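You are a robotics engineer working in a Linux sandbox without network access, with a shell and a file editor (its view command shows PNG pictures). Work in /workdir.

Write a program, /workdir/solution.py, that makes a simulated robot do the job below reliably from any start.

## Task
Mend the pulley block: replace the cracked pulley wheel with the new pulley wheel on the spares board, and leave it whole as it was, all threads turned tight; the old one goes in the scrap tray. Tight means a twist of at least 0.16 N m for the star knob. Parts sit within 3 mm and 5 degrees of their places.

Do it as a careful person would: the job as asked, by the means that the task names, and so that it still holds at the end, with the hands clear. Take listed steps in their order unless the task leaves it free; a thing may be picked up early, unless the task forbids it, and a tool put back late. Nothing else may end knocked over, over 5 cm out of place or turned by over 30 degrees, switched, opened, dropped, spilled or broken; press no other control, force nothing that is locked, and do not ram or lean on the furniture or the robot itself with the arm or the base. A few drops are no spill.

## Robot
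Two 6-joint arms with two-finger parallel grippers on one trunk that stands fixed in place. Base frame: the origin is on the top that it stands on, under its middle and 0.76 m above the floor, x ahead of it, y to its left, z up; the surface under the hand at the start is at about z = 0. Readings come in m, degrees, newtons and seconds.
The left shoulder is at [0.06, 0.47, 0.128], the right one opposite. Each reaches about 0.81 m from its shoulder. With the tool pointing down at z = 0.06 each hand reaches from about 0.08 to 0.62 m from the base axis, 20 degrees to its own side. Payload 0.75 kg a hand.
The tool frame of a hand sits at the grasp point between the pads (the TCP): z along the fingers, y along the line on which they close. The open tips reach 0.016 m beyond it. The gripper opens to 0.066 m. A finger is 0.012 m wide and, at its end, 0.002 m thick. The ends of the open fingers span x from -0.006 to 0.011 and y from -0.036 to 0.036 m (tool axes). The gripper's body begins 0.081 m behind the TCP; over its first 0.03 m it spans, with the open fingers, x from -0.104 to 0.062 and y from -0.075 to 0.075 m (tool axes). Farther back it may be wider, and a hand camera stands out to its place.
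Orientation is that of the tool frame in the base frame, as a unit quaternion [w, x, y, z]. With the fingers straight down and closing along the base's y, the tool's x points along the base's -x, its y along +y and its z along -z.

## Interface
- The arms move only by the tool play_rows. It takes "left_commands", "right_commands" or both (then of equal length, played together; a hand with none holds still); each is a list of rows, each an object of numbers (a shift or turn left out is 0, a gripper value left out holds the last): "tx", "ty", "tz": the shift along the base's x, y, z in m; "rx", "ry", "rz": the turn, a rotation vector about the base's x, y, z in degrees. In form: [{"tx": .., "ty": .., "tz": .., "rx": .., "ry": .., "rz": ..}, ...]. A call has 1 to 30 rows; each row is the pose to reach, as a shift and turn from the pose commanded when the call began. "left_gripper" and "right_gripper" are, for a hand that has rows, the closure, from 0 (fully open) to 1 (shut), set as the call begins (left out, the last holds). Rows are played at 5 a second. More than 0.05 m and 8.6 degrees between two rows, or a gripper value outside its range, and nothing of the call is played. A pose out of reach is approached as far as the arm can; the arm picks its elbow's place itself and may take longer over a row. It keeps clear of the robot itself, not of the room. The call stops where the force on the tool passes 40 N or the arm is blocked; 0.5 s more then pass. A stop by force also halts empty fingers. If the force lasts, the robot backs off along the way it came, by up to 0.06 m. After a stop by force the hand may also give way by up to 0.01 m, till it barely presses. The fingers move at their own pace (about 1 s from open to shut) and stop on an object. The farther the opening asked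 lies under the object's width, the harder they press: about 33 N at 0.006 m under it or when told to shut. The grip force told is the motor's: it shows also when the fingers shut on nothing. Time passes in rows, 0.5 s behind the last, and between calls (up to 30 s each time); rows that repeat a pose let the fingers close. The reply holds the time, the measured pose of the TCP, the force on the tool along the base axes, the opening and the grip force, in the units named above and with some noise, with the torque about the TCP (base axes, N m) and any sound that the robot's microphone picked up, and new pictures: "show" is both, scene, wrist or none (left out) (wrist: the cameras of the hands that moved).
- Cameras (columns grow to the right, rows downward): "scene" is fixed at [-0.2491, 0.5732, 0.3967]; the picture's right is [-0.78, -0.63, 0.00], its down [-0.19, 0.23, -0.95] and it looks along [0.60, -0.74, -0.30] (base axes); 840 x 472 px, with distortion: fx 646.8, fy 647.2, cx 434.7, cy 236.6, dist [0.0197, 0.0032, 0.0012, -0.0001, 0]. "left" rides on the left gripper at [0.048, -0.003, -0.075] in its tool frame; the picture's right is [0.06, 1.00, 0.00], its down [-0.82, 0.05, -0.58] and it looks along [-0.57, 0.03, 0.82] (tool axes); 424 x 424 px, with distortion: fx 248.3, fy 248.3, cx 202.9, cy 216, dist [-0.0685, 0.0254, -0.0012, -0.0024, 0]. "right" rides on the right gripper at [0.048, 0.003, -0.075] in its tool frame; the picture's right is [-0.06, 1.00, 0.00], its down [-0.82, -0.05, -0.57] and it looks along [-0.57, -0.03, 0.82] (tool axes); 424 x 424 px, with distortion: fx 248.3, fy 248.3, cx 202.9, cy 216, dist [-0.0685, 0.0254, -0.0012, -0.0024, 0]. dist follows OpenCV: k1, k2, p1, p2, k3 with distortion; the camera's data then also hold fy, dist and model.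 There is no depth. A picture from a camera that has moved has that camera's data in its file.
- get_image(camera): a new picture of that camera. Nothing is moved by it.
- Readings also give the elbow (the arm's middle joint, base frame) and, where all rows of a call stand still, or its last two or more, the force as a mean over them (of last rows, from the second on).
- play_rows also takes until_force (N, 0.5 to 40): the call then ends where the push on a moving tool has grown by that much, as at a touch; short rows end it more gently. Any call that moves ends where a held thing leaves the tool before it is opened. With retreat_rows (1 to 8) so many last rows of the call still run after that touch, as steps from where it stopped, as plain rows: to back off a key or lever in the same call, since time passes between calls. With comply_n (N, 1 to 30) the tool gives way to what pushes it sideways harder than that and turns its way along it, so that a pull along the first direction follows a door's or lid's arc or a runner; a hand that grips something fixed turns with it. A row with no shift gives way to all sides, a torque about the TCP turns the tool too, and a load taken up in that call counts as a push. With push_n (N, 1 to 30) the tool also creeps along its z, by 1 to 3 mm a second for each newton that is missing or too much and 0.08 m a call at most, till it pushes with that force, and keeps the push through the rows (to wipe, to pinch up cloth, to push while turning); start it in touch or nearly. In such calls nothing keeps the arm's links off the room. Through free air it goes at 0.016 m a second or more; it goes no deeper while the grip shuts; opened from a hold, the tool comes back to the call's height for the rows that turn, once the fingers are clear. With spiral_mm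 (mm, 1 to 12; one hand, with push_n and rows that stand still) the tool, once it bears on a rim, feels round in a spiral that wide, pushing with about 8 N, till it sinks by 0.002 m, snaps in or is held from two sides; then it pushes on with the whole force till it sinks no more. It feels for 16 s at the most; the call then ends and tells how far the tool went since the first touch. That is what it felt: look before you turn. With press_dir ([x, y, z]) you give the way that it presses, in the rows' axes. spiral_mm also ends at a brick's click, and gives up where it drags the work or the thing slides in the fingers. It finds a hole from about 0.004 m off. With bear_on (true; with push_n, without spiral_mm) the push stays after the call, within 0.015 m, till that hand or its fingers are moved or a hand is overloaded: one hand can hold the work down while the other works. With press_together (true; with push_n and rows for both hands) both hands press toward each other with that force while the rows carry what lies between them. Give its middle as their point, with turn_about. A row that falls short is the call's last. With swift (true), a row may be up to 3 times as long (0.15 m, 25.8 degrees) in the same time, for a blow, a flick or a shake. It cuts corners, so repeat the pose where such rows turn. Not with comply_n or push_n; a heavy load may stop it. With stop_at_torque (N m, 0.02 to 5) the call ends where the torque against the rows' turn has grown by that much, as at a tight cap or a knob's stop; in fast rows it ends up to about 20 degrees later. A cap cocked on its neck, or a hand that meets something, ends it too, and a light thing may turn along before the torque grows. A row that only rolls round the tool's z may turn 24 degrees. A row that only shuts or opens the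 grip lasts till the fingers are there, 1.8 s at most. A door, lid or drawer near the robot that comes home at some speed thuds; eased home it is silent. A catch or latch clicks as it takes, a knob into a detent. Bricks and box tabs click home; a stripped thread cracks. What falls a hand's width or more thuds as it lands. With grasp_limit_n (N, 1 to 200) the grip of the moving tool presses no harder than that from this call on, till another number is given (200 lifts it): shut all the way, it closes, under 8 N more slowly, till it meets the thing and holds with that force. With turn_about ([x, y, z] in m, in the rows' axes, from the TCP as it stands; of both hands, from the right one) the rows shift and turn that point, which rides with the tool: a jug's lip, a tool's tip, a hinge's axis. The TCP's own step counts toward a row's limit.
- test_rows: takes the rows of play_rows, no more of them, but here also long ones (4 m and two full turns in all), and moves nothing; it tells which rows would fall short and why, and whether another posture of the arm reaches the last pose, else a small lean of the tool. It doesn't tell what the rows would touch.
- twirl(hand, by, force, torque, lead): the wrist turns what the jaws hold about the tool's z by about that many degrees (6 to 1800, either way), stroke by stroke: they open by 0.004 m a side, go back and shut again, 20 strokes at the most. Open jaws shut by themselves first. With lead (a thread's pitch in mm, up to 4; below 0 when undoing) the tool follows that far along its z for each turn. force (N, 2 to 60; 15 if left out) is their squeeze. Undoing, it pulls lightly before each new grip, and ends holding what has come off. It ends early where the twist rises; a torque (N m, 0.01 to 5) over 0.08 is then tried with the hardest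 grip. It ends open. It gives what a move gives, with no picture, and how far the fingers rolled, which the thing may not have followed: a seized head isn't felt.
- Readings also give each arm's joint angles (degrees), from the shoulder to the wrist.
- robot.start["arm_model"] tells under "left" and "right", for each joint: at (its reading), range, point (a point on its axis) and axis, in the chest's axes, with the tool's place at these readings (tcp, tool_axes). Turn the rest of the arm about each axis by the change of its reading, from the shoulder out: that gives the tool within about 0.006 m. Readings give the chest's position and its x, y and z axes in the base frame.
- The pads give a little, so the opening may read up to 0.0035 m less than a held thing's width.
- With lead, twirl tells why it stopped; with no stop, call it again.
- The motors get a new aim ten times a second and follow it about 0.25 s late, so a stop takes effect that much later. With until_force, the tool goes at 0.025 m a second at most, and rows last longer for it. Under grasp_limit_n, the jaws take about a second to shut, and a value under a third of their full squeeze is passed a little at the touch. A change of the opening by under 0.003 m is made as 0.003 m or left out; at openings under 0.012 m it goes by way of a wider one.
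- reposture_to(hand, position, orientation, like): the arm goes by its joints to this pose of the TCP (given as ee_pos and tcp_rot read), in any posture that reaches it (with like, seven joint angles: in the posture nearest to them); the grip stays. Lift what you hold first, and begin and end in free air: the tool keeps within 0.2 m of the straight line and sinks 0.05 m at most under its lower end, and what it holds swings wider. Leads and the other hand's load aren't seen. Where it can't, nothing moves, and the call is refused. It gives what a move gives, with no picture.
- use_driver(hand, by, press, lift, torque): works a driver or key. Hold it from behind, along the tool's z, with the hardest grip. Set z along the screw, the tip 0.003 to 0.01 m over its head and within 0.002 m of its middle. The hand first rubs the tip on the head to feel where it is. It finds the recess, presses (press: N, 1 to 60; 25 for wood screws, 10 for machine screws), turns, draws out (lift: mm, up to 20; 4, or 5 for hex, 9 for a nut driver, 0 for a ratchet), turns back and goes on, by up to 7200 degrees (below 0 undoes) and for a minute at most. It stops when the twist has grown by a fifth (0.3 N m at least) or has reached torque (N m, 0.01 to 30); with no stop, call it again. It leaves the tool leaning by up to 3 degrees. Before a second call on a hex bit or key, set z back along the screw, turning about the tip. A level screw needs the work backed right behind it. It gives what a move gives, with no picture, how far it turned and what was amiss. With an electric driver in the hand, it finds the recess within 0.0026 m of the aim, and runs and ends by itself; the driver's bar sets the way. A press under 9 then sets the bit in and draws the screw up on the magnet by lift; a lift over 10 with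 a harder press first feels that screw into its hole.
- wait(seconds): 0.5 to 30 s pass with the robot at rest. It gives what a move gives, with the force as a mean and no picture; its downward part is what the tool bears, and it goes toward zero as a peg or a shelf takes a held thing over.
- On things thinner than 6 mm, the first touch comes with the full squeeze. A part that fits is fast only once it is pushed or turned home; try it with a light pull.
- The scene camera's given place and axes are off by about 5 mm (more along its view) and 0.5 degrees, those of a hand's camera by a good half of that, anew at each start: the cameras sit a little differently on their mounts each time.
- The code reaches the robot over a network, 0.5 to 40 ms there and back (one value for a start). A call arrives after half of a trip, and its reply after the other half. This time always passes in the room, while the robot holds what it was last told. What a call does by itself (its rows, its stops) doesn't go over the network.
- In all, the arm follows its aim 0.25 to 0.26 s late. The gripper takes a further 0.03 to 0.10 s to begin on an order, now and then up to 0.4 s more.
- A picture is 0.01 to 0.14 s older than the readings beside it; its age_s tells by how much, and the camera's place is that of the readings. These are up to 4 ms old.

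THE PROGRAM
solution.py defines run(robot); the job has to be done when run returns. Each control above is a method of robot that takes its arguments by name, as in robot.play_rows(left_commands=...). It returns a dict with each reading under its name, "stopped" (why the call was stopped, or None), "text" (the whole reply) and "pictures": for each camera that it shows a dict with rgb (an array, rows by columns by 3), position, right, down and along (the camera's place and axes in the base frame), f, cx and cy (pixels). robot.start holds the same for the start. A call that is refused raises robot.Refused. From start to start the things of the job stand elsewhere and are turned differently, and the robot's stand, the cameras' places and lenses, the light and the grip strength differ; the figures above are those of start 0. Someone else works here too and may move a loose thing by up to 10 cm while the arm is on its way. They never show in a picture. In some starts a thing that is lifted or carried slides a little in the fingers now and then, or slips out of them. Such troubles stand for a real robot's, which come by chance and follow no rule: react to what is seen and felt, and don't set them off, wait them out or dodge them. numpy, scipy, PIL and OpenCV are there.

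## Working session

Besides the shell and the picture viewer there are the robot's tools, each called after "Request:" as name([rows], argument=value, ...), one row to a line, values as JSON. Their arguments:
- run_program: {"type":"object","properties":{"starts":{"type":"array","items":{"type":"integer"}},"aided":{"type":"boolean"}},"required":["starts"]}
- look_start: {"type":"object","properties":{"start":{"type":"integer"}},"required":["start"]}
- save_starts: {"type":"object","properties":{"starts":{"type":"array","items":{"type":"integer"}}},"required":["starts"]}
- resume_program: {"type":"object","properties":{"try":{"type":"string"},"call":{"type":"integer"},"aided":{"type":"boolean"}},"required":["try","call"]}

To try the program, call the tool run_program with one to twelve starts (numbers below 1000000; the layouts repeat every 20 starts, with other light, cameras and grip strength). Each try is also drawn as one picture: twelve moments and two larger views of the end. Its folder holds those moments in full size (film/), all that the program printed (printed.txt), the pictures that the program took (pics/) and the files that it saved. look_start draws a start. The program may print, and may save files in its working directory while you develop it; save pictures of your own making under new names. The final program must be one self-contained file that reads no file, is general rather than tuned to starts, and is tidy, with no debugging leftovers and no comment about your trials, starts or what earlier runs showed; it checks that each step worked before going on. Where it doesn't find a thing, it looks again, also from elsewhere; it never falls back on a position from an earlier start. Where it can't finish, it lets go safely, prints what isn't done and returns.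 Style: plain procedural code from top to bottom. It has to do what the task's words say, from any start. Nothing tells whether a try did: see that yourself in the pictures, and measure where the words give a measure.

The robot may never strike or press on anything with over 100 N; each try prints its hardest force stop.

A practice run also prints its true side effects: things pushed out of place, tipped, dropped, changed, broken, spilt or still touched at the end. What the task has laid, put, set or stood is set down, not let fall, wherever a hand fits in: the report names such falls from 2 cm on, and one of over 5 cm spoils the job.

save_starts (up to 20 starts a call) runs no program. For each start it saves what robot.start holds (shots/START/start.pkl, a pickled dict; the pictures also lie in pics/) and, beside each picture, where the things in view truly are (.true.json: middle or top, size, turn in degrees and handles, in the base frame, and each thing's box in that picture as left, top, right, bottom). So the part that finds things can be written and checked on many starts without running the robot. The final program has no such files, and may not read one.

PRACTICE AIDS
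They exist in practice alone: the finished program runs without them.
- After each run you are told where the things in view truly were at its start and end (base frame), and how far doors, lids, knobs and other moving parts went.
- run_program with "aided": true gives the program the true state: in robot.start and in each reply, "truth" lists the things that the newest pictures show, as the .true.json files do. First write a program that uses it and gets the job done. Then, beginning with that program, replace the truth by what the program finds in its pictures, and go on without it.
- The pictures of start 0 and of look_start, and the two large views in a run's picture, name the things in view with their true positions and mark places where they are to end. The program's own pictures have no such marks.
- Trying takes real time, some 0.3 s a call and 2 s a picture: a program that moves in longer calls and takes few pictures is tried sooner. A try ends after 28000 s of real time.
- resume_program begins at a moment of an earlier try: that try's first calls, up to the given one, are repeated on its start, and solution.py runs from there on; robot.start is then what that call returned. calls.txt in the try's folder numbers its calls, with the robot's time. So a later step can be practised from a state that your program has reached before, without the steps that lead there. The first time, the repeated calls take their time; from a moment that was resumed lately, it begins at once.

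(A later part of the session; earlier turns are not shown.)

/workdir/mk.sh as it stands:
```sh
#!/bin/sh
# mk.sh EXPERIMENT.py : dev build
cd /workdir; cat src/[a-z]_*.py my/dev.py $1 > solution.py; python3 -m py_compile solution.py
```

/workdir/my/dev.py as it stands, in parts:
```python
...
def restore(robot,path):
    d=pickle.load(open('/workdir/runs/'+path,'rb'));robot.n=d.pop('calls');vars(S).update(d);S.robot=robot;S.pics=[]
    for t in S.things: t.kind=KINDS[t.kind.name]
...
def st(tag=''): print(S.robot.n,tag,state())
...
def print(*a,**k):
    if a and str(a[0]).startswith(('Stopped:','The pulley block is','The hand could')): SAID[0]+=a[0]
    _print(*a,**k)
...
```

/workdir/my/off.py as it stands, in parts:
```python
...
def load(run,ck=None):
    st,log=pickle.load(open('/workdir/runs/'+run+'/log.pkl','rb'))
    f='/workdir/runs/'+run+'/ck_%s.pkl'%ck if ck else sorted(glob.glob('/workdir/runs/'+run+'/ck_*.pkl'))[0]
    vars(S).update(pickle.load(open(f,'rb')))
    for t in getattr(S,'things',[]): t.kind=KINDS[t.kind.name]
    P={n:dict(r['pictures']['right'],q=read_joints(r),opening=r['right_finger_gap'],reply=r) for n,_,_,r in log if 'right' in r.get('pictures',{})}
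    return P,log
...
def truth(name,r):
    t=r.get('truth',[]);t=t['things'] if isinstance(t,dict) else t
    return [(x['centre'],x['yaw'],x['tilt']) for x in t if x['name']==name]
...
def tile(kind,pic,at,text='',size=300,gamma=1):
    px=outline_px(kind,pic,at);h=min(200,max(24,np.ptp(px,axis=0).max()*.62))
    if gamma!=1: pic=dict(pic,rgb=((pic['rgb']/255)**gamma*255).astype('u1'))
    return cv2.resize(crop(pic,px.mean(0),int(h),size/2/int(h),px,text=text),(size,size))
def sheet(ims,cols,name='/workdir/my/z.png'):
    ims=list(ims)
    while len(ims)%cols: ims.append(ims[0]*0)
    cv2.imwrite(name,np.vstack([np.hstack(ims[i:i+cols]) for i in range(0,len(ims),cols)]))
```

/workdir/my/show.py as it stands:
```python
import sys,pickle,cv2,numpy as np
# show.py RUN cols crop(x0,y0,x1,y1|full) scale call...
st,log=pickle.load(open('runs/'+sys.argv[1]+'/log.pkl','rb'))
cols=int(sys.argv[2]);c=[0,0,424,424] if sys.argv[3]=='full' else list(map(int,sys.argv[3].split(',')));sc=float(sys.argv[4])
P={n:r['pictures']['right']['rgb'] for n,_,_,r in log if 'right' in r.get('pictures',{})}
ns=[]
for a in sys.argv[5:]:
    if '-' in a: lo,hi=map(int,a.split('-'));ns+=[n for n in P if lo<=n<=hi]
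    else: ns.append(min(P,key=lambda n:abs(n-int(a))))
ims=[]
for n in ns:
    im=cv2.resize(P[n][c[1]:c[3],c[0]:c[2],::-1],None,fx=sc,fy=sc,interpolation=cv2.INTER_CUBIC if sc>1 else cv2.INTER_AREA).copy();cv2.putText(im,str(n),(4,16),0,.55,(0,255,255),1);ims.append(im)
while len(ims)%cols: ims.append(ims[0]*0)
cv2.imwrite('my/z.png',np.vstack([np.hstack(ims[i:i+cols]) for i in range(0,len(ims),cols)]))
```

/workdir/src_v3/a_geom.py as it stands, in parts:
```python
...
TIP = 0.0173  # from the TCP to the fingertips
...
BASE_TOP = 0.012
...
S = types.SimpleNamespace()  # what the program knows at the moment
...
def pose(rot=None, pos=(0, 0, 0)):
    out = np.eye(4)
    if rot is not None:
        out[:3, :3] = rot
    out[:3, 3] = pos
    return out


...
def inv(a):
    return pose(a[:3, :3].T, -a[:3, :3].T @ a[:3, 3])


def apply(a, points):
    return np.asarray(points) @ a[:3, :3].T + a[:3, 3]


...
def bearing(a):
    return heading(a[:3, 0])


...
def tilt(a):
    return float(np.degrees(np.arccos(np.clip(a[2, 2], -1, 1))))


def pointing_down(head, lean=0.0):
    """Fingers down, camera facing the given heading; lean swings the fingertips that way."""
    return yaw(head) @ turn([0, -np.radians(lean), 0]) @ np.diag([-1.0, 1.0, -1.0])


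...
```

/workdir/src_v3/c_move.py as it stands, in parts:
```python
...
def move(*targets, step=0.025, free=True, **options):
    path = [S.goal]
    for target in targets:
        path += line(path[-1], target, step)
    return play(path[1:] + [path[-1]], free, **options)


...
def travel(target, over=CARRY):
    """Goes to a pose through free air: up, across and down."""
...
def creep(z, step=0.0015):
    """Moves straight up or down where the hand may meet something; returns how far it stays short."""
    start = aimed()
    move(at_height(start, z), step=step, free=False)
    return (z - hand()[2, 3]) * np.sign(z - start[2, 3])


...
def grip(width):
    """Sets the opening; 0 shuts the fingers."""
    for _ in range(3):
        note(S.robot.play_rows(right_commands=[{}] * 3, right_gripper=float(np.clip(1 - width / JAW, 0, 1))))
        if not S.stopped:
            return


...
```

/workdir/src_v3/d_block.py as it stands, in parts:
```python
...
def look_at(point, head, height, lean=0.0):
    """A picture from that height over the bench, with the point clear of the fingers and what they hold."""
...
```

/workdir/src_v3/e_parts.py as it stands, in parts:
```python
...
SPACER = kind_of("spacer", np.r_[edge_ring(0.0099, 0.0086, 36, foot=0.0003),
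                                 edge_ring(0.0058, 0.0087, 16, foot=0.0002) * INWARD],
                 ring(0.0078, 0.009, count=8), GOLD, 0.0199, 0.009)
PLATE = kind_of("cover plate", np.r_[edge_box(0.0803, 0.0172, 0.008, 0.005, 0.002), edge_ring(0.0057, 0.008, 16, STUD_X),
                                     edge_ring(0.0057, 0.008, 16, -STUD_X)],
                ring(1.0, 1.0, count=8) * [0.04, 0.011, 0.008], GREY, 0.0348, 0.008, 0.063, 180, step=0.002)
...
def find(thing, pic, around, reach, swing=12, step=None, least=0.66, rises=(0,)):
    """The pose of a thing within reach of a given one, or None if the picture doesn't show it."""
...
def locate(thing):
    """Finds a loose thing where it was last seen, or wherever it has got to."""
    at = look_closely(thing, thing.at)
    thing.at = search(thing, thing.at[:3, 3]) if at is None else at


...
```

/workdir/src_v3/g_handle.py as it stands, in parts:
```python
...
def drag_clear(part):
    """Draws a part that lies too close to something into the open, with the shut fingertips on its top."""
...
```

View /workdir/runs/019_start101/film.png

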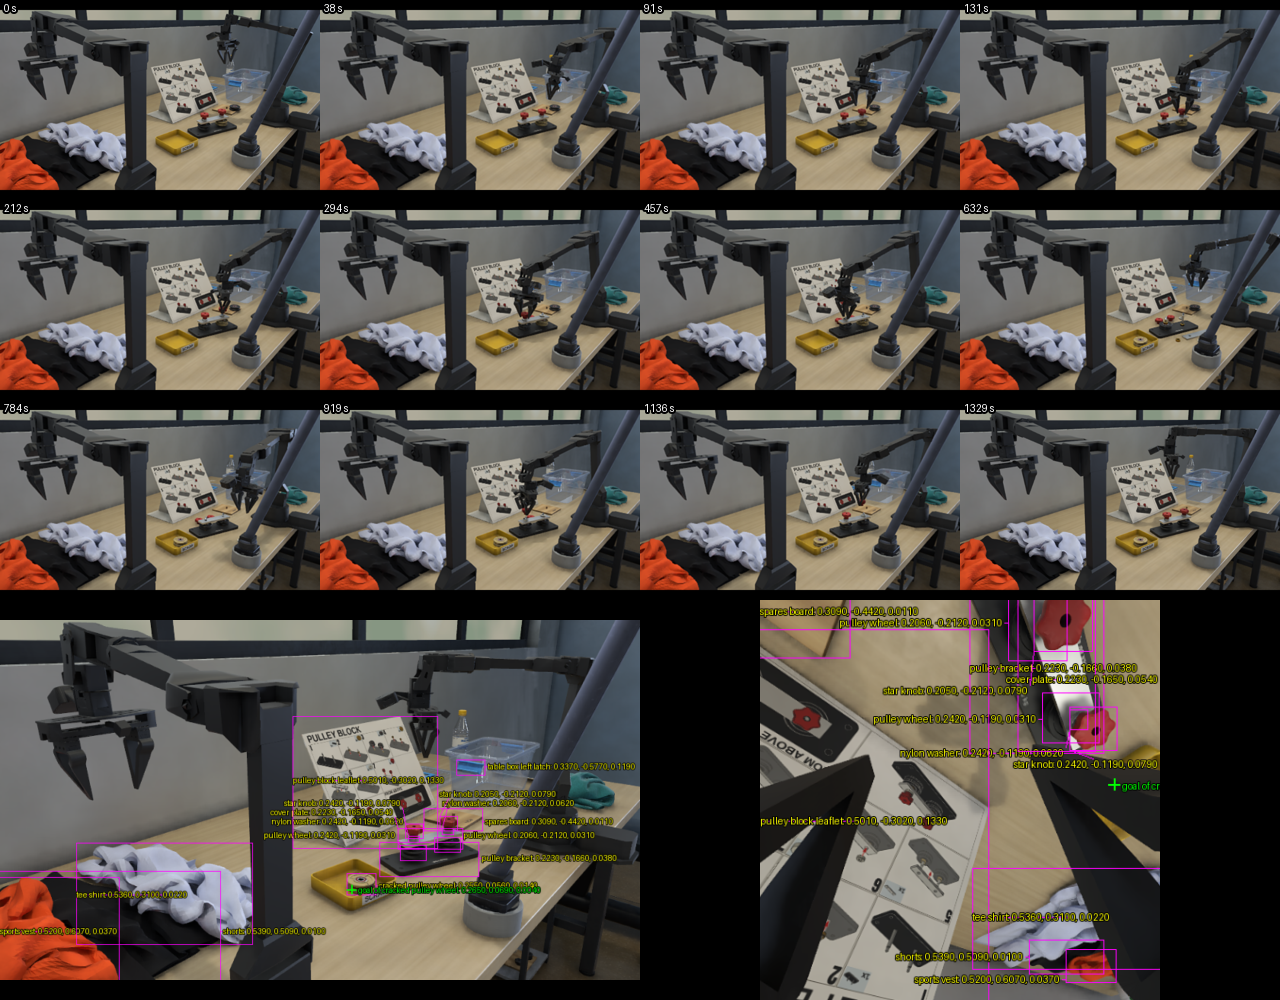

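```bash
cd /workdir; cp solution.py solution_v3_clean.py; ls runs/019_start101 | head; grep -v '^ *$' runs/018_start27/printed.txt | awk '$1>=245' | head -70 | cut -c1-190
```

```text
calls.txt
film
film.png
pics
printed.txt
solution.py
   245 settle(<[ 248.2 -236.2   79.3] y-110 t180.0>) -> None hand [ 2.7 -0.3 78.5] h-0 z[ 0. -0.] q7 -19 gap 50.3 F[0.9, 1.4, 5.6] M[-0.19, 0.23, -0.04]
   246 creep(0.0683, 0.002) -> 0.0003626 hand [ 3.3 -0.1 68.7] h-0 z[ 0. -0.] q7 -19 gap 50.3 F[1.5, 0.4, 5.2] M[-0.2, 0.25, -0.04]
   247 grip(0) -> None hand [ 3.2 -0.  68.2] h-0 z[-0.1  0. ] q7 -19 gap 33.2 F[0.6, 0.9, 6.4] M[0.0, 0.03, 0.04]
   248 creep(0.1062) -> 0.00169 hand [  2.7   0.2 104.5] h-0 z[-0.   0.1] q7 -19 gap 33.2 F[0.6, -0.3, -8.3] M[0.23, -0.24, 0.03]
 248 > park(cover plate)
  248 free_spot(cover plate) -> <[ 160. -200.    0.] y70 t0.0> 
   250 TEXT heard: thud
INJECTED 251 cover plate <[ 10.5  85.4 123.8] y-180 t179.9> [([0.196, -0.218, 0.012], -110.0, 32)]
251 > find_dropped(cover plate)
 252 grip(0) -> None hand [ 10.5  85.5 123.8] h0 z[0.  0.1] q7 -3 gap 0.0 F[1.4, 3.8, -2.0] M[0.27, -0.14, 0.02]
  253 grip(0.0552) -> None hand [ 10.8  85.4 123.8] h0 z[0.1 0.2] q7 -3 gap 54.7 F[-0.4, -0.1, -0.1] M[0.18, -0.02, -0.01]
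 254 release() -> None 75.2 75.4
 254 > search(cover plate, [ 0.17 -0.2   0.11], [0.   0.01 0.02 0.04 0.05 0.06 0.07])
  256 find(cover plate, pic, <[ 169.3 -203.1    0. ] y0 t0.0>, 0.2, 180, 0.0032, 0.4, [0.   0.01 0.02 0.04 0.05 0.06 0.07]) -> <[ 195.1 -215.1    5.6] y70 t26.6> 91 0.81 true-est [-0.8 -2.3 
  258 find(cover plate, pic, <[ 195.1 -215.1    5.6] y70 t26.6>, 0.02, 12) -> <[ 195.9 -215.4    5.1] y70 t26.6> 81 0.72 true-est [-1.6 -2.   3.3] yaw -110.0 tilt 32
258 > take_off(cover plate)
 258 > take(cover plate)
  258 > locate(cover plate)
   260 find(cover plate, pic, <[ 195.9 -215.4    5.1] y70 t26.6>, 0.02, 12) -> <[ 196.  -215.3    5.1] y70 t26.7> 84 0.75 true-est [-1.7 -2.1  3.4] yaw -110.0 tilt 32
  260 choose_grasp(cover plate, 70.13, 0) -> [..] 70 0
  260 > drag_clear(cover plate)
   261 grip(0) -> None hand [ -5.   56.2 197. ] h0 z[-0.3 -0.2] q7 -9 gap 0.0 F[1.9, 1.2, 2.7] M[-0.2, 0.16, 0.01]
   263 creep(0.0265) -> 0.006372 hand [10.6 54.1 32.9] h-1 z[0.7 0.5] q7 -9 gap 0.0 F[-4.0, -0.6, 22.5] M[-0.46, 0.24, 0.01]
   265 creep(0.04628, 0.004) -> 0.0006303 hand [-3.6 86.3 45.7] h-0 z[-0.   0.2] q7 -3 gap 0.0 F[-1.6, 0.7, -8.5] M[0.28, -0.13, 0.06]
  265 > locate(cover plate)
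   267 find(cover plate, pic, <[ 161.  -215.3    0. ] y70 t0.0>, 0.02, 12) -> None 23 0.24
   267 > search(cover plate, [ 0.16 -0.22  0.  ])
    269 find(cover plate, pic, <[ 161.  -215.3    0. ] y0 t0.0>, 0.2, 180, 0.0032, 0.4, [..]) -> <[ 195.4 -215.     7.1] y70 t25.2> 92 0.88 true-est [-1.  -2.4  1.3] yaw -110.0 tilt 31
    271 find(cover plate, pic, <[ 195.4 -215.     7.1] y70 t25.2>, 0.02, 12) -> <[ 195.3 -215.6    6.9] y70 t25.3> 68 0.77 true-est [-0.9 -1.9  1.5] yaw -110.0 tilt 31
  271 choose_grasp(cover plate, 70.13, 0) -> [..] 70 0
  271 > drag_clear(cover plate)
   272 grip(0) -> None hand [ -4.6  57.1 200.4] h0 z[ 0.1 -0.3] q7 -9 gap 0.0 F[0.3, 0.0, 4.3] M[-0.2, 0.18, 0.05]
   274 creep(0.02841) -> 0.004572 hand [ 9.9 54.5 33. ] h-0 z[0.8 0. ] q7 -9 gap 0.0 F[-3.0, -1.3, 14.3] M[-0.31, 0.26, -0.04]
   276 creep(0.04628, 0.004) -> 0.0002171 hand [-4.3 87.  46.1] h-0 z[ 0.1 -0.2] q7 -2 gap 0.0 F[0.7, -1.4, -8.5] M[0.28, -0.07, 0.02]
  276 > locate(cover plate)
   278 find(cover plate, pic, <[ 160.3 -215.6    0. ] y70 t0.0>, 0.02, 12) -> None 26 0.26
   278 > search(cover plate, [ 0.16 -0.22  0.  ])
    280 find(cover plate, pic, <[ 160.3 -215.6    0. ] y0 t0.0>, 0.2, 180, 0.0032, 0.4, [..]) -> <[ 195.5 -214.9    7.2] y70 t24.6> 93 0.87 true-est [-1.1 -2.5  1.2] yaw -110.0 tilt 31
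    282 find(cover plate, pic, <[ 195.5 -214.9    7.2] y70 t24.6>, 0.02, 12) -> <[ 195.5 -215.6    7. ] y70 t24.7> 59 0.69 true-est [-1.  -1.8  1.4] yaw -110.0 tilt 31
  282 choose_grasp(cover plate, 105.1, 0) -> [..] 70 0
  282 > try_to_take(cover plate, 69.84, 0)
   283 grip(0.0498) -> None hand [ -3.6  57.6 199.5] h0 z[-0.3 -0.2] q7 -9 gap 50.3 F[1.7, 2.7, 3.3] M[-0.29, 0.1, 0.04]
   285 creep(0.05225, 0.002) -> 0.001463 hand [ 6.3 55.1 50.8] h-1 z[-0.3  0.1] q7 -8 gap 50.3 F[-0.7, 1.1, -7.5] M[0.25, -0.21, 0.04]
   286 find(cover plate, pic, <[ 195.5 -215.6    7. ] y70 t24.7>, 0.01) -> None 60 0.62
  286 > locate(cover plate)
   288 find(cover plate, pic, <[ 195.5 -215.6    7. ] y70 t24.7>, 0.02, 12) -> <[ 195.  -215.8    6.7] y70 t24.8> 81 0.72 true-est [-0.6 -1.7  1.7] yaw -110.0 tilt 31
  288 choose_grasp(cover plate, 35.13, 0) -> [..] 70 0
  288 > drag_clear(cover plate)
   289 grip(0) -> None hand [ -5.1  58.  200.6] h-0 z[-0.1  0.3] q7 -8 gap 0.0 F[1.4, 4.3, -1.3] M[-0.2, 0.03, -0.01]
   291 creep(0.02826) -> 0.004824 hand [ 8.7 54.2 33.1] h-0 z[0.8 0.2] q7 -9 gap 0.0 F[-2.5, 0.2, 20.0] M[-0.46, 0.26, -0.03]
   293 creep(0.04628, 0.004) -> 0.0005248 hand [-4.2 86.4 45.8] h-0 z[-0.3 -0.2] q7 -2 gap 0.0 F[0.0, 0.2, -8.3] M[0.32, -0.06, -0.01]
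  293 > locate(cover plate)
   295 find(cover plate, pic, <[ 160.  -215.8    0. ] y70 t0.0>, 0.02, 12) -> None 25 0.26
   295 > search(cover plate, [ 0.16 -0.22  0.  ])
    297 find(cover plate, pic, <[ 160.  -215.8    0. ] y0 t0.0>, 0.2, 180, 0.0032, 0.4, [..]) -> <[ 195.1 -214.5    4.3] y70 t23.5> 92 0.85 true-est [-1.6 -2.   4.1] yaw -110.0 tilt 30
    299 find(cover plate, pic, <[ 195.1 -214.5    4.3] y70 t23.5>, 0.02, 12) -> <[ 194.9 -215.4    3.9] y70 t23.6> 67 0.77 true-est [-1.4 -1.1  4.4] yaw -110.0 tilt 30
  299 choose_grasp(cover plate, 70.13, 0) -> [..] 70 0
  299 > drag_clear(cover plate)
   300 grip(0) -> None hand [ -5.1  57.3 199. ] h0 z[-0.3  0.1] q7 -9 gap 0.0 F[-1.1, -0.1, 3.3] M[-0.23, 0.13, 0.03]
   302 creep(0.02552) -> 0.00645 hand [11.5 55.8 32. ] h-0 z[1.2 0. ] q7 -9 gap 0.0 F[-4.3, -1.8, 24.8] M[-0.54, 0.29, 0.01]
   304 creep(0.04628, 0.004) -> 0.0007256 hand [-4.  87.6 45.6] h-0 z[ 0.  -0.1] q7 -2 gap 0.0 F[0.6, -0.6, -7.9] M[0.31, -0.06, 0.0]
  304 > locate(cover plate)
   306 find(cover plate, pic, <[ 159.9 -215.4    0. ] y70 t0.0>, 0.02, 12) -> None 24 0.25
   306 > search(cover plate, [ 0.16 -0.22  0.  ])
    308 find(cover plate, pic, <[ 159.9 -215.4    0. ] y0 t0.0>, 0.2, 180, 0.0032, 0.4, [..]) -> <[ 199.6 -216.9    5.7] y70 t26.9> 101 0.93 true-est [-3.9 -1.7  2.8] yaw -110.0 tilt 28
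    310 find(cover plate, pic, <[ 199.6 -216.9    5.7] y70 t26.9>, 0.02, 12) -> <[ 199.4 -217.4    5.7] y70 t26.9> 81 0.92 true-est [-3.7 -1.2  2.8] yaw -110.0 tilt 28
  310 choose_grasp(cover plate, 140.1, 0) -> [..] 70 0
  310 > try_to_take(cover plate, 69.97, 0)
   311 grip(0.0498) -> None hand [ -3.8  53.7 199.8] h0 z[-0.  -0.2] q7 -10 gap 49.6 F[1.5, 3.0, 2.6] M[-0.28, 0.11, 0.0]
   313 creep(0.05094, 0.002) -> 0.001767 hand [ 5.  54.6 49.2] h-0 z[-0.4 -0. ] q7 -9 gap 49.6 F[0.1, -1.3, -7.6] M[0.22, -0.17, -0.01]
```

```bash
cd /workdir && cat > my/t1.py <<'F'
exec(open('my/off.py').read())
P,log=load('018_start27',258)
plate=S.things[4];ims=[]
for n in (256,260,286):
    pic=P[n];t=truth('cover plate',pic['reply'])[0]
    at=find(plate,pic,plate.at,0.02,least=0.3)
    print(n,t,at[:3,3],tilt(at))
    ims.append(tile(PLATE,pic,at,str(n),420))
sheet(ims,3)
F
python3 my/t1.py
```

```text
256 ([0.196, -0.218, 0.012], -110.0, 32) [ 0.2  -0.22  0.01] 26.63211658280748
260 ([0.196, -0.218, 0.012], -110.0, 32) [ 0.2  -0.22  0.01] 26.706691099036178Traceback (most recent call last):
  File "/workdir/my/t1.py", line 7, in <module>
    print(n,t,at[:3,3],tilt(at))
              ~~^^^^^^
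TypeError: 'NoneType' object is not subscriptable
```

View /workdir/my/z.png

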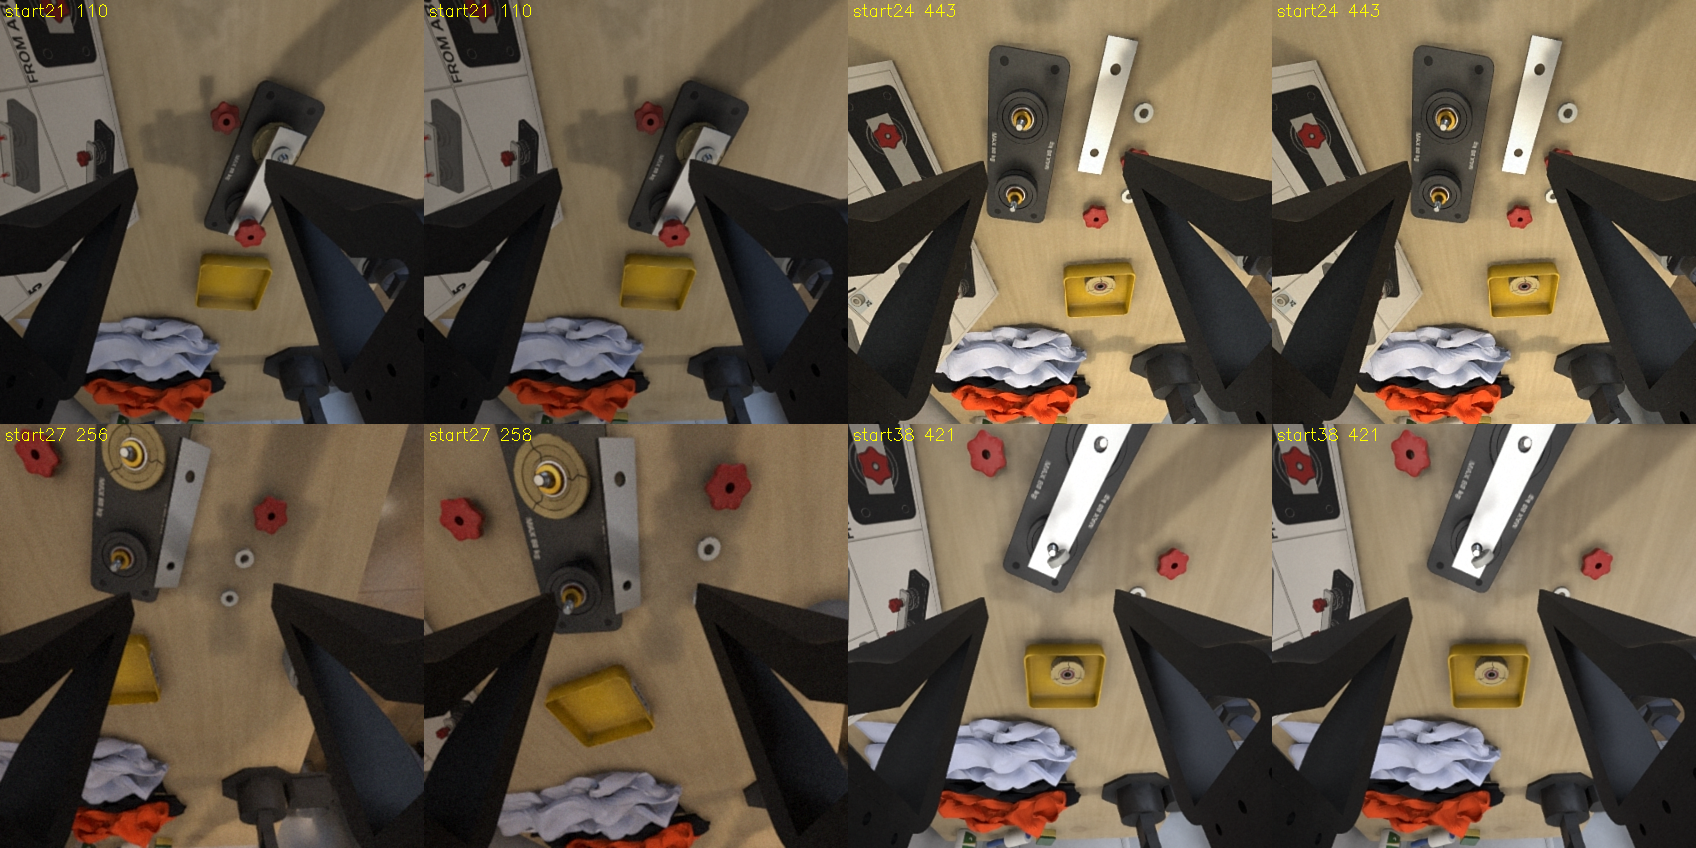

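```bash
cd /workdir && grep -c drag_clear runs/*/printed.txt | grep -v ':0'; python3 my/drops.py 018 2>&1 | cut -c1-170 | head -50
```

```text
runs/018_start27/printed.txt:5
== runs/018_start20 done Stopped: the star knob was not found. Not done: screw on the star
  508 inj washer hand [-101.   43.  125.] -> [-144.   55.    4.] tilt 0 search calls 7
  560 inj star knob hand [  7. -44. 126.] -> [ 35. -94.  13.] tilt 0 search calls 38
== runs/018_start21 done Stopped: the star knob was not found. Not done: take off the star
  105 inj star knob hand [-56. -90.  80.] -> [-59. -69.  13.] tilt 180 search calls 46
== runs/018_start24 done Stopped: the spacer was not found. Not done: put on the spacer, p
  113 inj star knob hand [ 83. 120. 123.] -> [ 74. 116.  13.] tilt 0 search calls 7
  334 inj cracked wheel hand [247. 178. 114.] -> [235. 173.  14.] tilt 0 search calls 7
  383 inj new wheel hand [-101.  -40.  125.] -> [-133.  -64.   10.] tilt 0 search calls 7
  438 inj spacer hand [-47.  -1. 109.] -> [-49.   0.  46.] tilt 0 search calls 45
== runs/018_start26 done The pulley block is mended, and the cracked wheel lies in the scr
  116 inj star knob hand [-56.  -1. 124.] -> [-50.  -0.  87.] tilt 0 search calls 7
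  261 inj washer hand [  4.  95. 125.] -> [-18.  61.   4.] tilt 0 search calls 7
  508 inj washer hand [ -1.  43. 123.] -> [-33.  79.   4.] tilt 0 search calls 7
  561 inj washer hand [-51.  -5. 118.] -> [-49.   0.  62.] tilt 0 search calls 7
  612 inj star knob hand [ 17.  46. 126.] -> [14. 63. 13.] tilt 0 search calls 7
== runs/018_start27 done Stopped: the cover plate could not be gripped. Not done: take off
  251 inj cover plate hand [  8.  84. 121.] -> [ 3. 52. 12.] tilt 32 search calls 7
== runs/018_start29 done The pulley block is mended, and the cracked wheel lies in the scr
  111 inj star knob hand [-97.  68. 126.] -> [-128.  168.   13.] tilt 0 search calls 7
  231 inj star knob hand [ 50.   3. 123.] -> [50.  0. 87.] tilt 0 search calls 7
  279 inj washer hand [-48.   6. 123.] -> [-51.   0.  62.] tilt 0 search calls 7
  364 inj spacer hand [-40. 115. 127.] -> [-46.  69.   5.] tilt 0 search calls 7
  551 inj washer hand [-48.  -2. 104.] -> [-51.   0.  62.] tilt 0 search calls 7
  605 inj star knob hand [ 20. 117. 124.] -> [ 21. 149.  13.] tilt 0 search calls 7
== runs/018_start33 done The pulley block is mended, and the cracked wheel lies in the scr
  323 inj new wheel hand [-143. -164.  127.] -> [-172. -211.   19.] tilt 0 search calls 7
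== runs/018_start38 done Stopped: the washer was not found. Not done: put on the washer, p
  364 inj cover plate hand [  3.  -0. 105.] -> [ 0.  0. 54.] tilt 0 search calls 7
  416 inj washer hand [ 54.   2. 116.] -> [54.  9. 70.] tilt 90 search calls 49
```

```bash
cd /workdir && cat > my/e22.py <<'F'
def experiment(robot):
    restore(robot,'018_start27/ck_258.pkl');S.stopped=False
    plate=S.things[4]
    def tp(tag):
        p=look_at(plate.at[:3,3],bearing(S.block),0.2);t=truth('cover plate')[0];b=truth('pulley bracket')[0]
        print('TRUE',tag,np.round(apply(inv(S.block),t[0])*1000,1),t[1:],b)
    tp('start')
    grip(0)
    rot=pointing_down(bearing(S.block))
    def tips(x,y,z): return pose(rot,apply(S.block,[x,y,z])-rot@[0.004,0,TIP])
    travel(tips(0,0,0.03))
    creep(BASE_TOP+TIP+0.002)
    move(tips(0,0.06,BASE_TOP+0.002),step=0.003,free=False);st('swept')
    creep(0.06,0.004)
    tp('swept')
    locate(plate)
    for press in (0.003,):
        drag_clear(plate)
        tp('dragged')
        locate(plate)
F
./mk.sh my/e22.py
```

```text
(no output)
```

Request:
resume_program(try="018_start27", call=258, aided=true)

```text
start 27: the program ran to its end; ended at 599 s after 20 calls; force stops 0; side effects: none; picture: runs/020_start27/film.png
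truly, at the start (base frame, m): pulley bracket middle [0.253, -0.234, 0.038], turned -109.0 degrees; pulley wheel middle [0.27, -0.187, 0.031], turned -109.0 degrees; nylon washer middle [0.27, -0.187, 0.062], turned -109.0 degrees; pulley wheel middle [0.289, -0.507, 0.017], turned 156.0 degrees; nylon washer middle [0.237, -0.281, 0.062], turned -109.0 degrees; cover plate middle [0.253, -0.234, 0.054], turned -109.0 degrees; star knob middle [0.27, -0.187, 0.079], turned -109.0 degrees; star knob middle [0.237, -0.281, 0.079], turned -109.0 degrees; cracked pulley wheel middle [0.237, -0.281, 0.031], turned -109.0 degrees; scrap top [0.328, 0.001, 0.004], turned -89.0 degrees; shorts middle [0.539, 0.509, 0.01], its own corners (two of the hem, then the upper outer ends) [[0.277, 0.606, 0.002], [0.327, 0.375, 0.002], [0.792, 0.438, 0.014], [0.737, 0.636, 0.002]], the middle of its top edge [0.772, 0.52, 0.006], 49% lying open; sports vest middle [0.52, 0.607, 0.037], its own corners (two of the hem, then the upper outer ends) [[0.314, 0.647, 0.002], [0.743, 0.584, 0.009], [0.613, 0.615, 0.041], [0.388, 0.648, 0.04]], the middle of its top edge [0.496, 0.621, 0.072], 30% lying open; tee shirt middle [0.536, 0.31, 0.022], its own corners (two of the hem, then the upper outer ends) [[0.791, 0.196, 0.003], [0.79, 0.359, 0.009], [0.446, 0.405, 0.035], [0.435, 0.203, 0.046]], the middle of its top edge [0.315, 0.314, 0.008], 34% lying open; table box left latch middle [0.337, -0.577, 0.119], turned to 148.0 degrees (shut 0.0, open 150.0); spares board middle [0.296, -0.436, 0.011], turned -91.0 degrees; pulley block leaflet middle [0.577, -0.184, 0.133], turned -106.0 degrees
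truly, at the end (base frame, m): pulley bracket middle [0.244, -0.239, 0.038], turned -110.0 degrees; brass spacer middle [0.261, -0.192, 0.046], turned -110.0 degrees; pulley wheel middle [0.261, -0.192, 0.031], turned -110.0 degrees; nylon washer middle [0.138, -0.116, 0.004], turned -109.0 degrees; brass spacer middle [0.227, -0.286, 0.046], turned -110.0 degrees; pulley wheel middle [0.289, -0.507, 0.017], turned 156.0 degrees; nylon washer middle [0.118, -0.17, 0.004], turned -110.0 degrees; cover plate middle [0.169, -0.21, 0.004], turned -112.0 degrees; star knob middle [0.092, -0.221, 0.013], turned -21.0 degrees; star knob middle [0.327, -0.295, 0.013], turned -19.0 degrees; cracked pulley wheel middle [0.227, -0.286, 0.031], turned -110.0 degrees; shorts middle [0.539, 0.509, 0.01], its own corners (two of the hem, then the upper outer ends) [[0.277, 0.606, 0.002], [0.327, 0.375, 0.002], [0.792, 0.438, 0.014], [0.737, 0.636, 0.002]], the middle of its top edge [0.772, 0.52, 0.006], 49% lying open; sports vest middle [0.52, 0.607, 0.037], its own corners (two of the hem, then the upper outer ends) [[0.314, 0.647, 0.002], [0.743, 0.584, 0.009], [0.613, 0.615, 0.041], [0.388, 0.648, 0.04]], the middle of its top edge [0.496, 0.621, 0.072], 30% lying open; tee shirt middle [0.536, 0.31, 0.022], its own corners (two of the hem, then the upper outer ends) [[0.791, 0.196, 0.003], [0.79, 0.359, 0.009], [0.446, 0.405, 0.035], [0.435, 0.203, 0.046]], the middle of its top edge [0.315, 0.314, 0.008], 34% lying open; spares board middle [0.296, -0.436, 0.011], turned -91.0 degrees; scrap tray middle [0.328, 0.001, 0.016], turned -89.0 degrees
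truly, parts that move: table box left latch turns from 0 (shut) to 150 (open) degrees: 148 at the start, 148 to 148 on the way, 148 at the end
                                                                                                                                                                                                                                                                                                                                                                                                                                                                                                                                                                                                                                                                                                                                                                                                                                                                                                                                                                                                                                                                                                                                                                                                                                                                                                                                                                                                                                                                                                                                                                                                                                                                                                                                                                                                                                                                                                                                                                                                                                                                                                                                                                                                                                                                                                                                                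                                                                                                                                                                                                                 
done 
calls 278 real 20 sim 599.0
```

```bash
cd /workdir && grep -v '^ *$' runs/020_start27/printed.txt | cut -c1-190
```

```text
TRUE start [ 2.3 55.3 12. ] (-110.0, 32) ([0.244, -0.239, 0.038], -110.0, 0)
261 grip(0) -> None hand [ -4.9  56.1 197. ] h0 z[-0.3 -0.2] q7 -9 gap 0.0 F[0.9, 0.5, 2.7] M[-0.22, 0.17, 0.0]
263 creep(0.0313) -> 0.0005719 hand [ 3.3 -0.6 31.9] h0 z[ 0.2 -0.2] q7 -20 gap 0.0 F[1.7, -0.2, 5.7] M[-0.29, 0.17, 0.03]
264 swept hand [ 4.6 59.9 31.6] h-0 z[0.4 0.2] q7 -8 gap 0.0 F[3.9, 7.1, -2.2] M[-0.18, 0.06, 0.07]
265 creep(0.06, 0.004) -> 0.001422 hand [ 3.7 60.5 58.6] h-0 z[-0.1  0.2] q7 -8 gap 0.0 F[1.0, 0.1, -7.8] M[0.33, -0.07, 0.01]
TRUE swept [ 2.4 67.   4. ] (-110.0, 0) ([0.244, -0.239, 0.038], -110.0, 0)
267 > locate(cover plate)
 269 find(cover plate, pic, <[ 195.9 -215.4    5.1] y70 t26.6>, 0.02, 12) -> <[ 187.6 -212.4   -0.2] y70 t6.7> 96 1.00 true-est [-3.  -1.4  0.2] yaw -110.0 tilt 0
269 > drag_clear(cover plate)
 270 grip(0) -> None hand [ -2.7  56.2 202.4] h-0 z[0.4 0.1] q7 -9 gap 0.0 F[3.5, 6.9, 1.1] M[0.02, 0.08, -0.04]
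 272 creep(0.02208) -> 0.002406 hand [ 7.6 64.1 24.5] h-0 z[-0.2 -0.1] q7 -7 gap 0.0 F[-0.4, -0.7, 24.0] M[-0.55, 0.18, 0.04]
 274 creep(0.04628, 0.004) -> 0.002042 hand [-5.3 96.  44.2] h-0 z[-0.4 -0.1] q7 -1 gap 0.0 F[0.2, 0.6, -7.6] M[0.26, -0.15, 0.03]
TRUE dragged [ 0.7 83.4  4. ] (-112.0, 0) ([0.244, -0.239, 0.038], -110.0, 0)
276 > locate(cover plate)
 278 find(cover plate, pic, <[ 152.6 -212.4    0. ] y70 t0.0>, 0.02, 12) -> <[ 171.8 -208.6   -0.1] y68 t0.1> 77 1.00 true-est [-2.8 -1.4  0.1] yaw -112.0 tilt 0
done 
calls 278 real 20 sim 599.0
```

```bash
cd /workdir && grep -v '^ *$' runs/018_start24/printed.txt | awk '$1>=438 && $1<452' | cut -c1-200; cat > my/t1.py <<'F'
exec(open('my/off.py').read())
P,log=load('018_start24',438)
sp=S.things[5];S.held=None;sp.at=S.block@sp.seat
print([(t.kind.name,t.fitted) for t in S.things])
for drop in (0,1):
  if drop: del S.things[9:11]
  for n in sorted(P):
    if 438<n<452:
        at=find(sp,P[n],pose(None,sp.at[:3,3]*[1,1,0]),0.2,180,1.6*SPACER.step,0.4,np.arange(0,0.08,0.012))
        at2=find(sp,P[n],sp.at,0.003)
        print(drop,n,[None if a is None else np.round((inv(S.block)@a)[:3,3]*1000,1) for a in (at,at2)])
F
python3 my/t1.py; grep -v '^ *$' runs/018_start20/printed.txt | awk '$1>=560 && $1<580' | cut -c1-200; python3 my/show.py 018_start20 3 full 1 561-572
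```

```text
438 > find_dropped(spacer)
 439 grip(0) -> None hand [-48.1   1.  109.3] h0 z[-0.2 -1.9] q7 -35 gap 0.0 F[2.9, 2.9, 3.6] M[-0.24, 0.18, -0.01]
  440 grip(0.0552) -> None hand [-48.7   1.3 108.3] h-0 z[-0.4 -1.9] q7 -35 gap 55.0 F[-0.9, 0.6, 2.6] M[-0.04, -0.02, 0.02]
 441 release() -> None 75.1 74.9
 441 > search(spacer, [ 0.37 -0.23  0.09], [0.   0.01 0.02 0.04 0.05 0.06 0.07])
  443 find(spacer, pic, <[ 330.  -225.6    0. ] y0 t0.0>, 0.2, 180, 0.0024, 0.4, [0.   0.01 0.02 0.04 0.05 0.06 0.07]) -> <[ 361.9 -231.7   72. ] y-0 t0.0> 41 0.79 true-est [  8.1  -1.3 -30.5] yaw -12
  445 find(spacer, pic, <[ 361.9 -231.7   72. ] y-0 t0.0>, 0.02, 12) -> None 39 0.75
  447 find(spacer, pic, <[ 330.  -225.6    0. ] y0 t0.0>, 0.2, 180, 0.0024, 0.4, [0.   0.01 0.02 0.04 0.05 0.06 0.07]) -> <[ 365.1 -221.5   36. ] y0 t0.0> 32 0.62 true-est [  4.9 -11.5   5.5] yaw -120
  449 find(spacer, pic, <[ 365.1 -221.5   36. ] y0 t0.0>, 0.02, 12) -> None 19 0.61
  451 find(spacer, pic, <[ 330.  -225.6    0. ] y0 t0.0>, 0.2, 180, 0.0024, 0.4, [0.   0.01 0.02 0.04 0.05 0.06 0.07]) -> <[ 367.5 -228.2   72. ] y-0 t0.0> 37 0.71 true-est [  2.5  -4.8 -30.5] yaw -12
[('star knob', False), ('star knob', False), ('washer', False), ('washer', False), ('cover plate', False), ('spacer', False), ('cracked wheel', False), ('spacer', True), ('new wheel', True), ('spacer', True), ('spacer', True), ('scrap tray', False), ('new wheel', True)]
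0 443 [array([-54.3,   1.4,  60. ]), None]
0 445 [array([-51.3,   0.1,  48.1]), None]
0 447 [array([-50.8,  -5.2,  24. ]), None]
0 449 [array([-52.9,   0. ,  59.9]), array([-49.9,   0.8,  44.1])]
0 451 [array([-52.7,  -2.4,  72. ]), array([-52.1,   2.3,  43.2])]
1 443 [array([-54.3,   1.4,  60. ]), None]
1 445 [array([-51.3,   0.1,  48.1]), None]
1 447 [array([-50.8,  -5.2,  24. ]), None]
1 449 [array([-52.9,   0. ,  59.9]), array([-49.9,   0.8,  44.1])]
1 451 [array([-52.7,  -2.4,  72. ]), None]
560 > find_dropped(star knob)
 561 grip(0) -> None hand [  2.9 -48.4 124.9] h70 z[-0.1 -0.4] q7 -102 gap 0.0 F[-0.8, -1.0, 2.2] M[-0.3, 0.08, 0.03]
  562 grip(0.0552) -> None hand [  3.  -47.4 124.9] h70 z[ 0. -0.] q7 -102 gap 55.1 F[-5.0, -8.0, -1.4] M[0.22, -0.19, -0.02]
 563 release() -> None 75.0 75.4
 563 > search(star knob, [ 0.26 -0.06  0.11], [0.   0.01 0.02 0.04 0.05 0.06 0.07])
  565 find(star knob, pic, <[263.5 -59.8   0. ] y0 t0.0>, 0.2, 180, 0.0024, 0.4, [0.   0.01 0.02 0.04 0.05 0.06 0.07]) -> <[299.1 -26.5   5.9] y-17 t14.8> 59 0.78 true-est [ 2.9  6.  -5.2] yaw 10.0 ti
  567 find(star knob, pic, <[299.1 -26.5   5.9] y-17 t14.8>, 0.02, 30) -> None 37 0.49
  569 find(star knob, pic, <[263.5 -59.8   0. ] y0 t0.0>, 0.2, 180, 0.0024, 0.4, [0.   0.01 0.02 0.04 0.05 0.06 0.07]) -> <[445.8  42.3  24. ] y-23 t0.0> 49 0.64 true-est [ 24.2  21.7 -21.7] yaw 118.0
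  571 find(star knob, pic, <[445.8  42.3  24. ] y-23 t0.0>, 0.02, 30) -> None 42 0.55
  573 find(star knob, pic, <[263.5 -59.8   0. ] y0 t0.0>, 0.2, 180, 0.0024, 0.4, [0.   0.01 0.02 0.04 0.05 0.06 0.07]) -> <[304.6 -33.9  24. ] y-15 t0.0> 34 0.45 true-est [ -0.6  15.9 -23.7] yaw 10.0 
  575 find(star knob, pic, <[304.6 -33.9  24. ] y-15 t0.0>, 0.02, 30) -> None 27 0.36
  577 find(star knob, pic, <[300.   0.   0.] y0 t0.0>, 0.2, 180, 0.0024, 0.4, [..]) -> <[304.8 -22.6  -0.6] y-19 t6.0> 71 0.93 true-est [0.1 3.6 0.9] yaw 10.0 tilt 0
  579 find(star knob, pic, <[304.8 -22.6  -0.6] y-19 t6.0>, 0.02, 30) -> None 55 0.72
```

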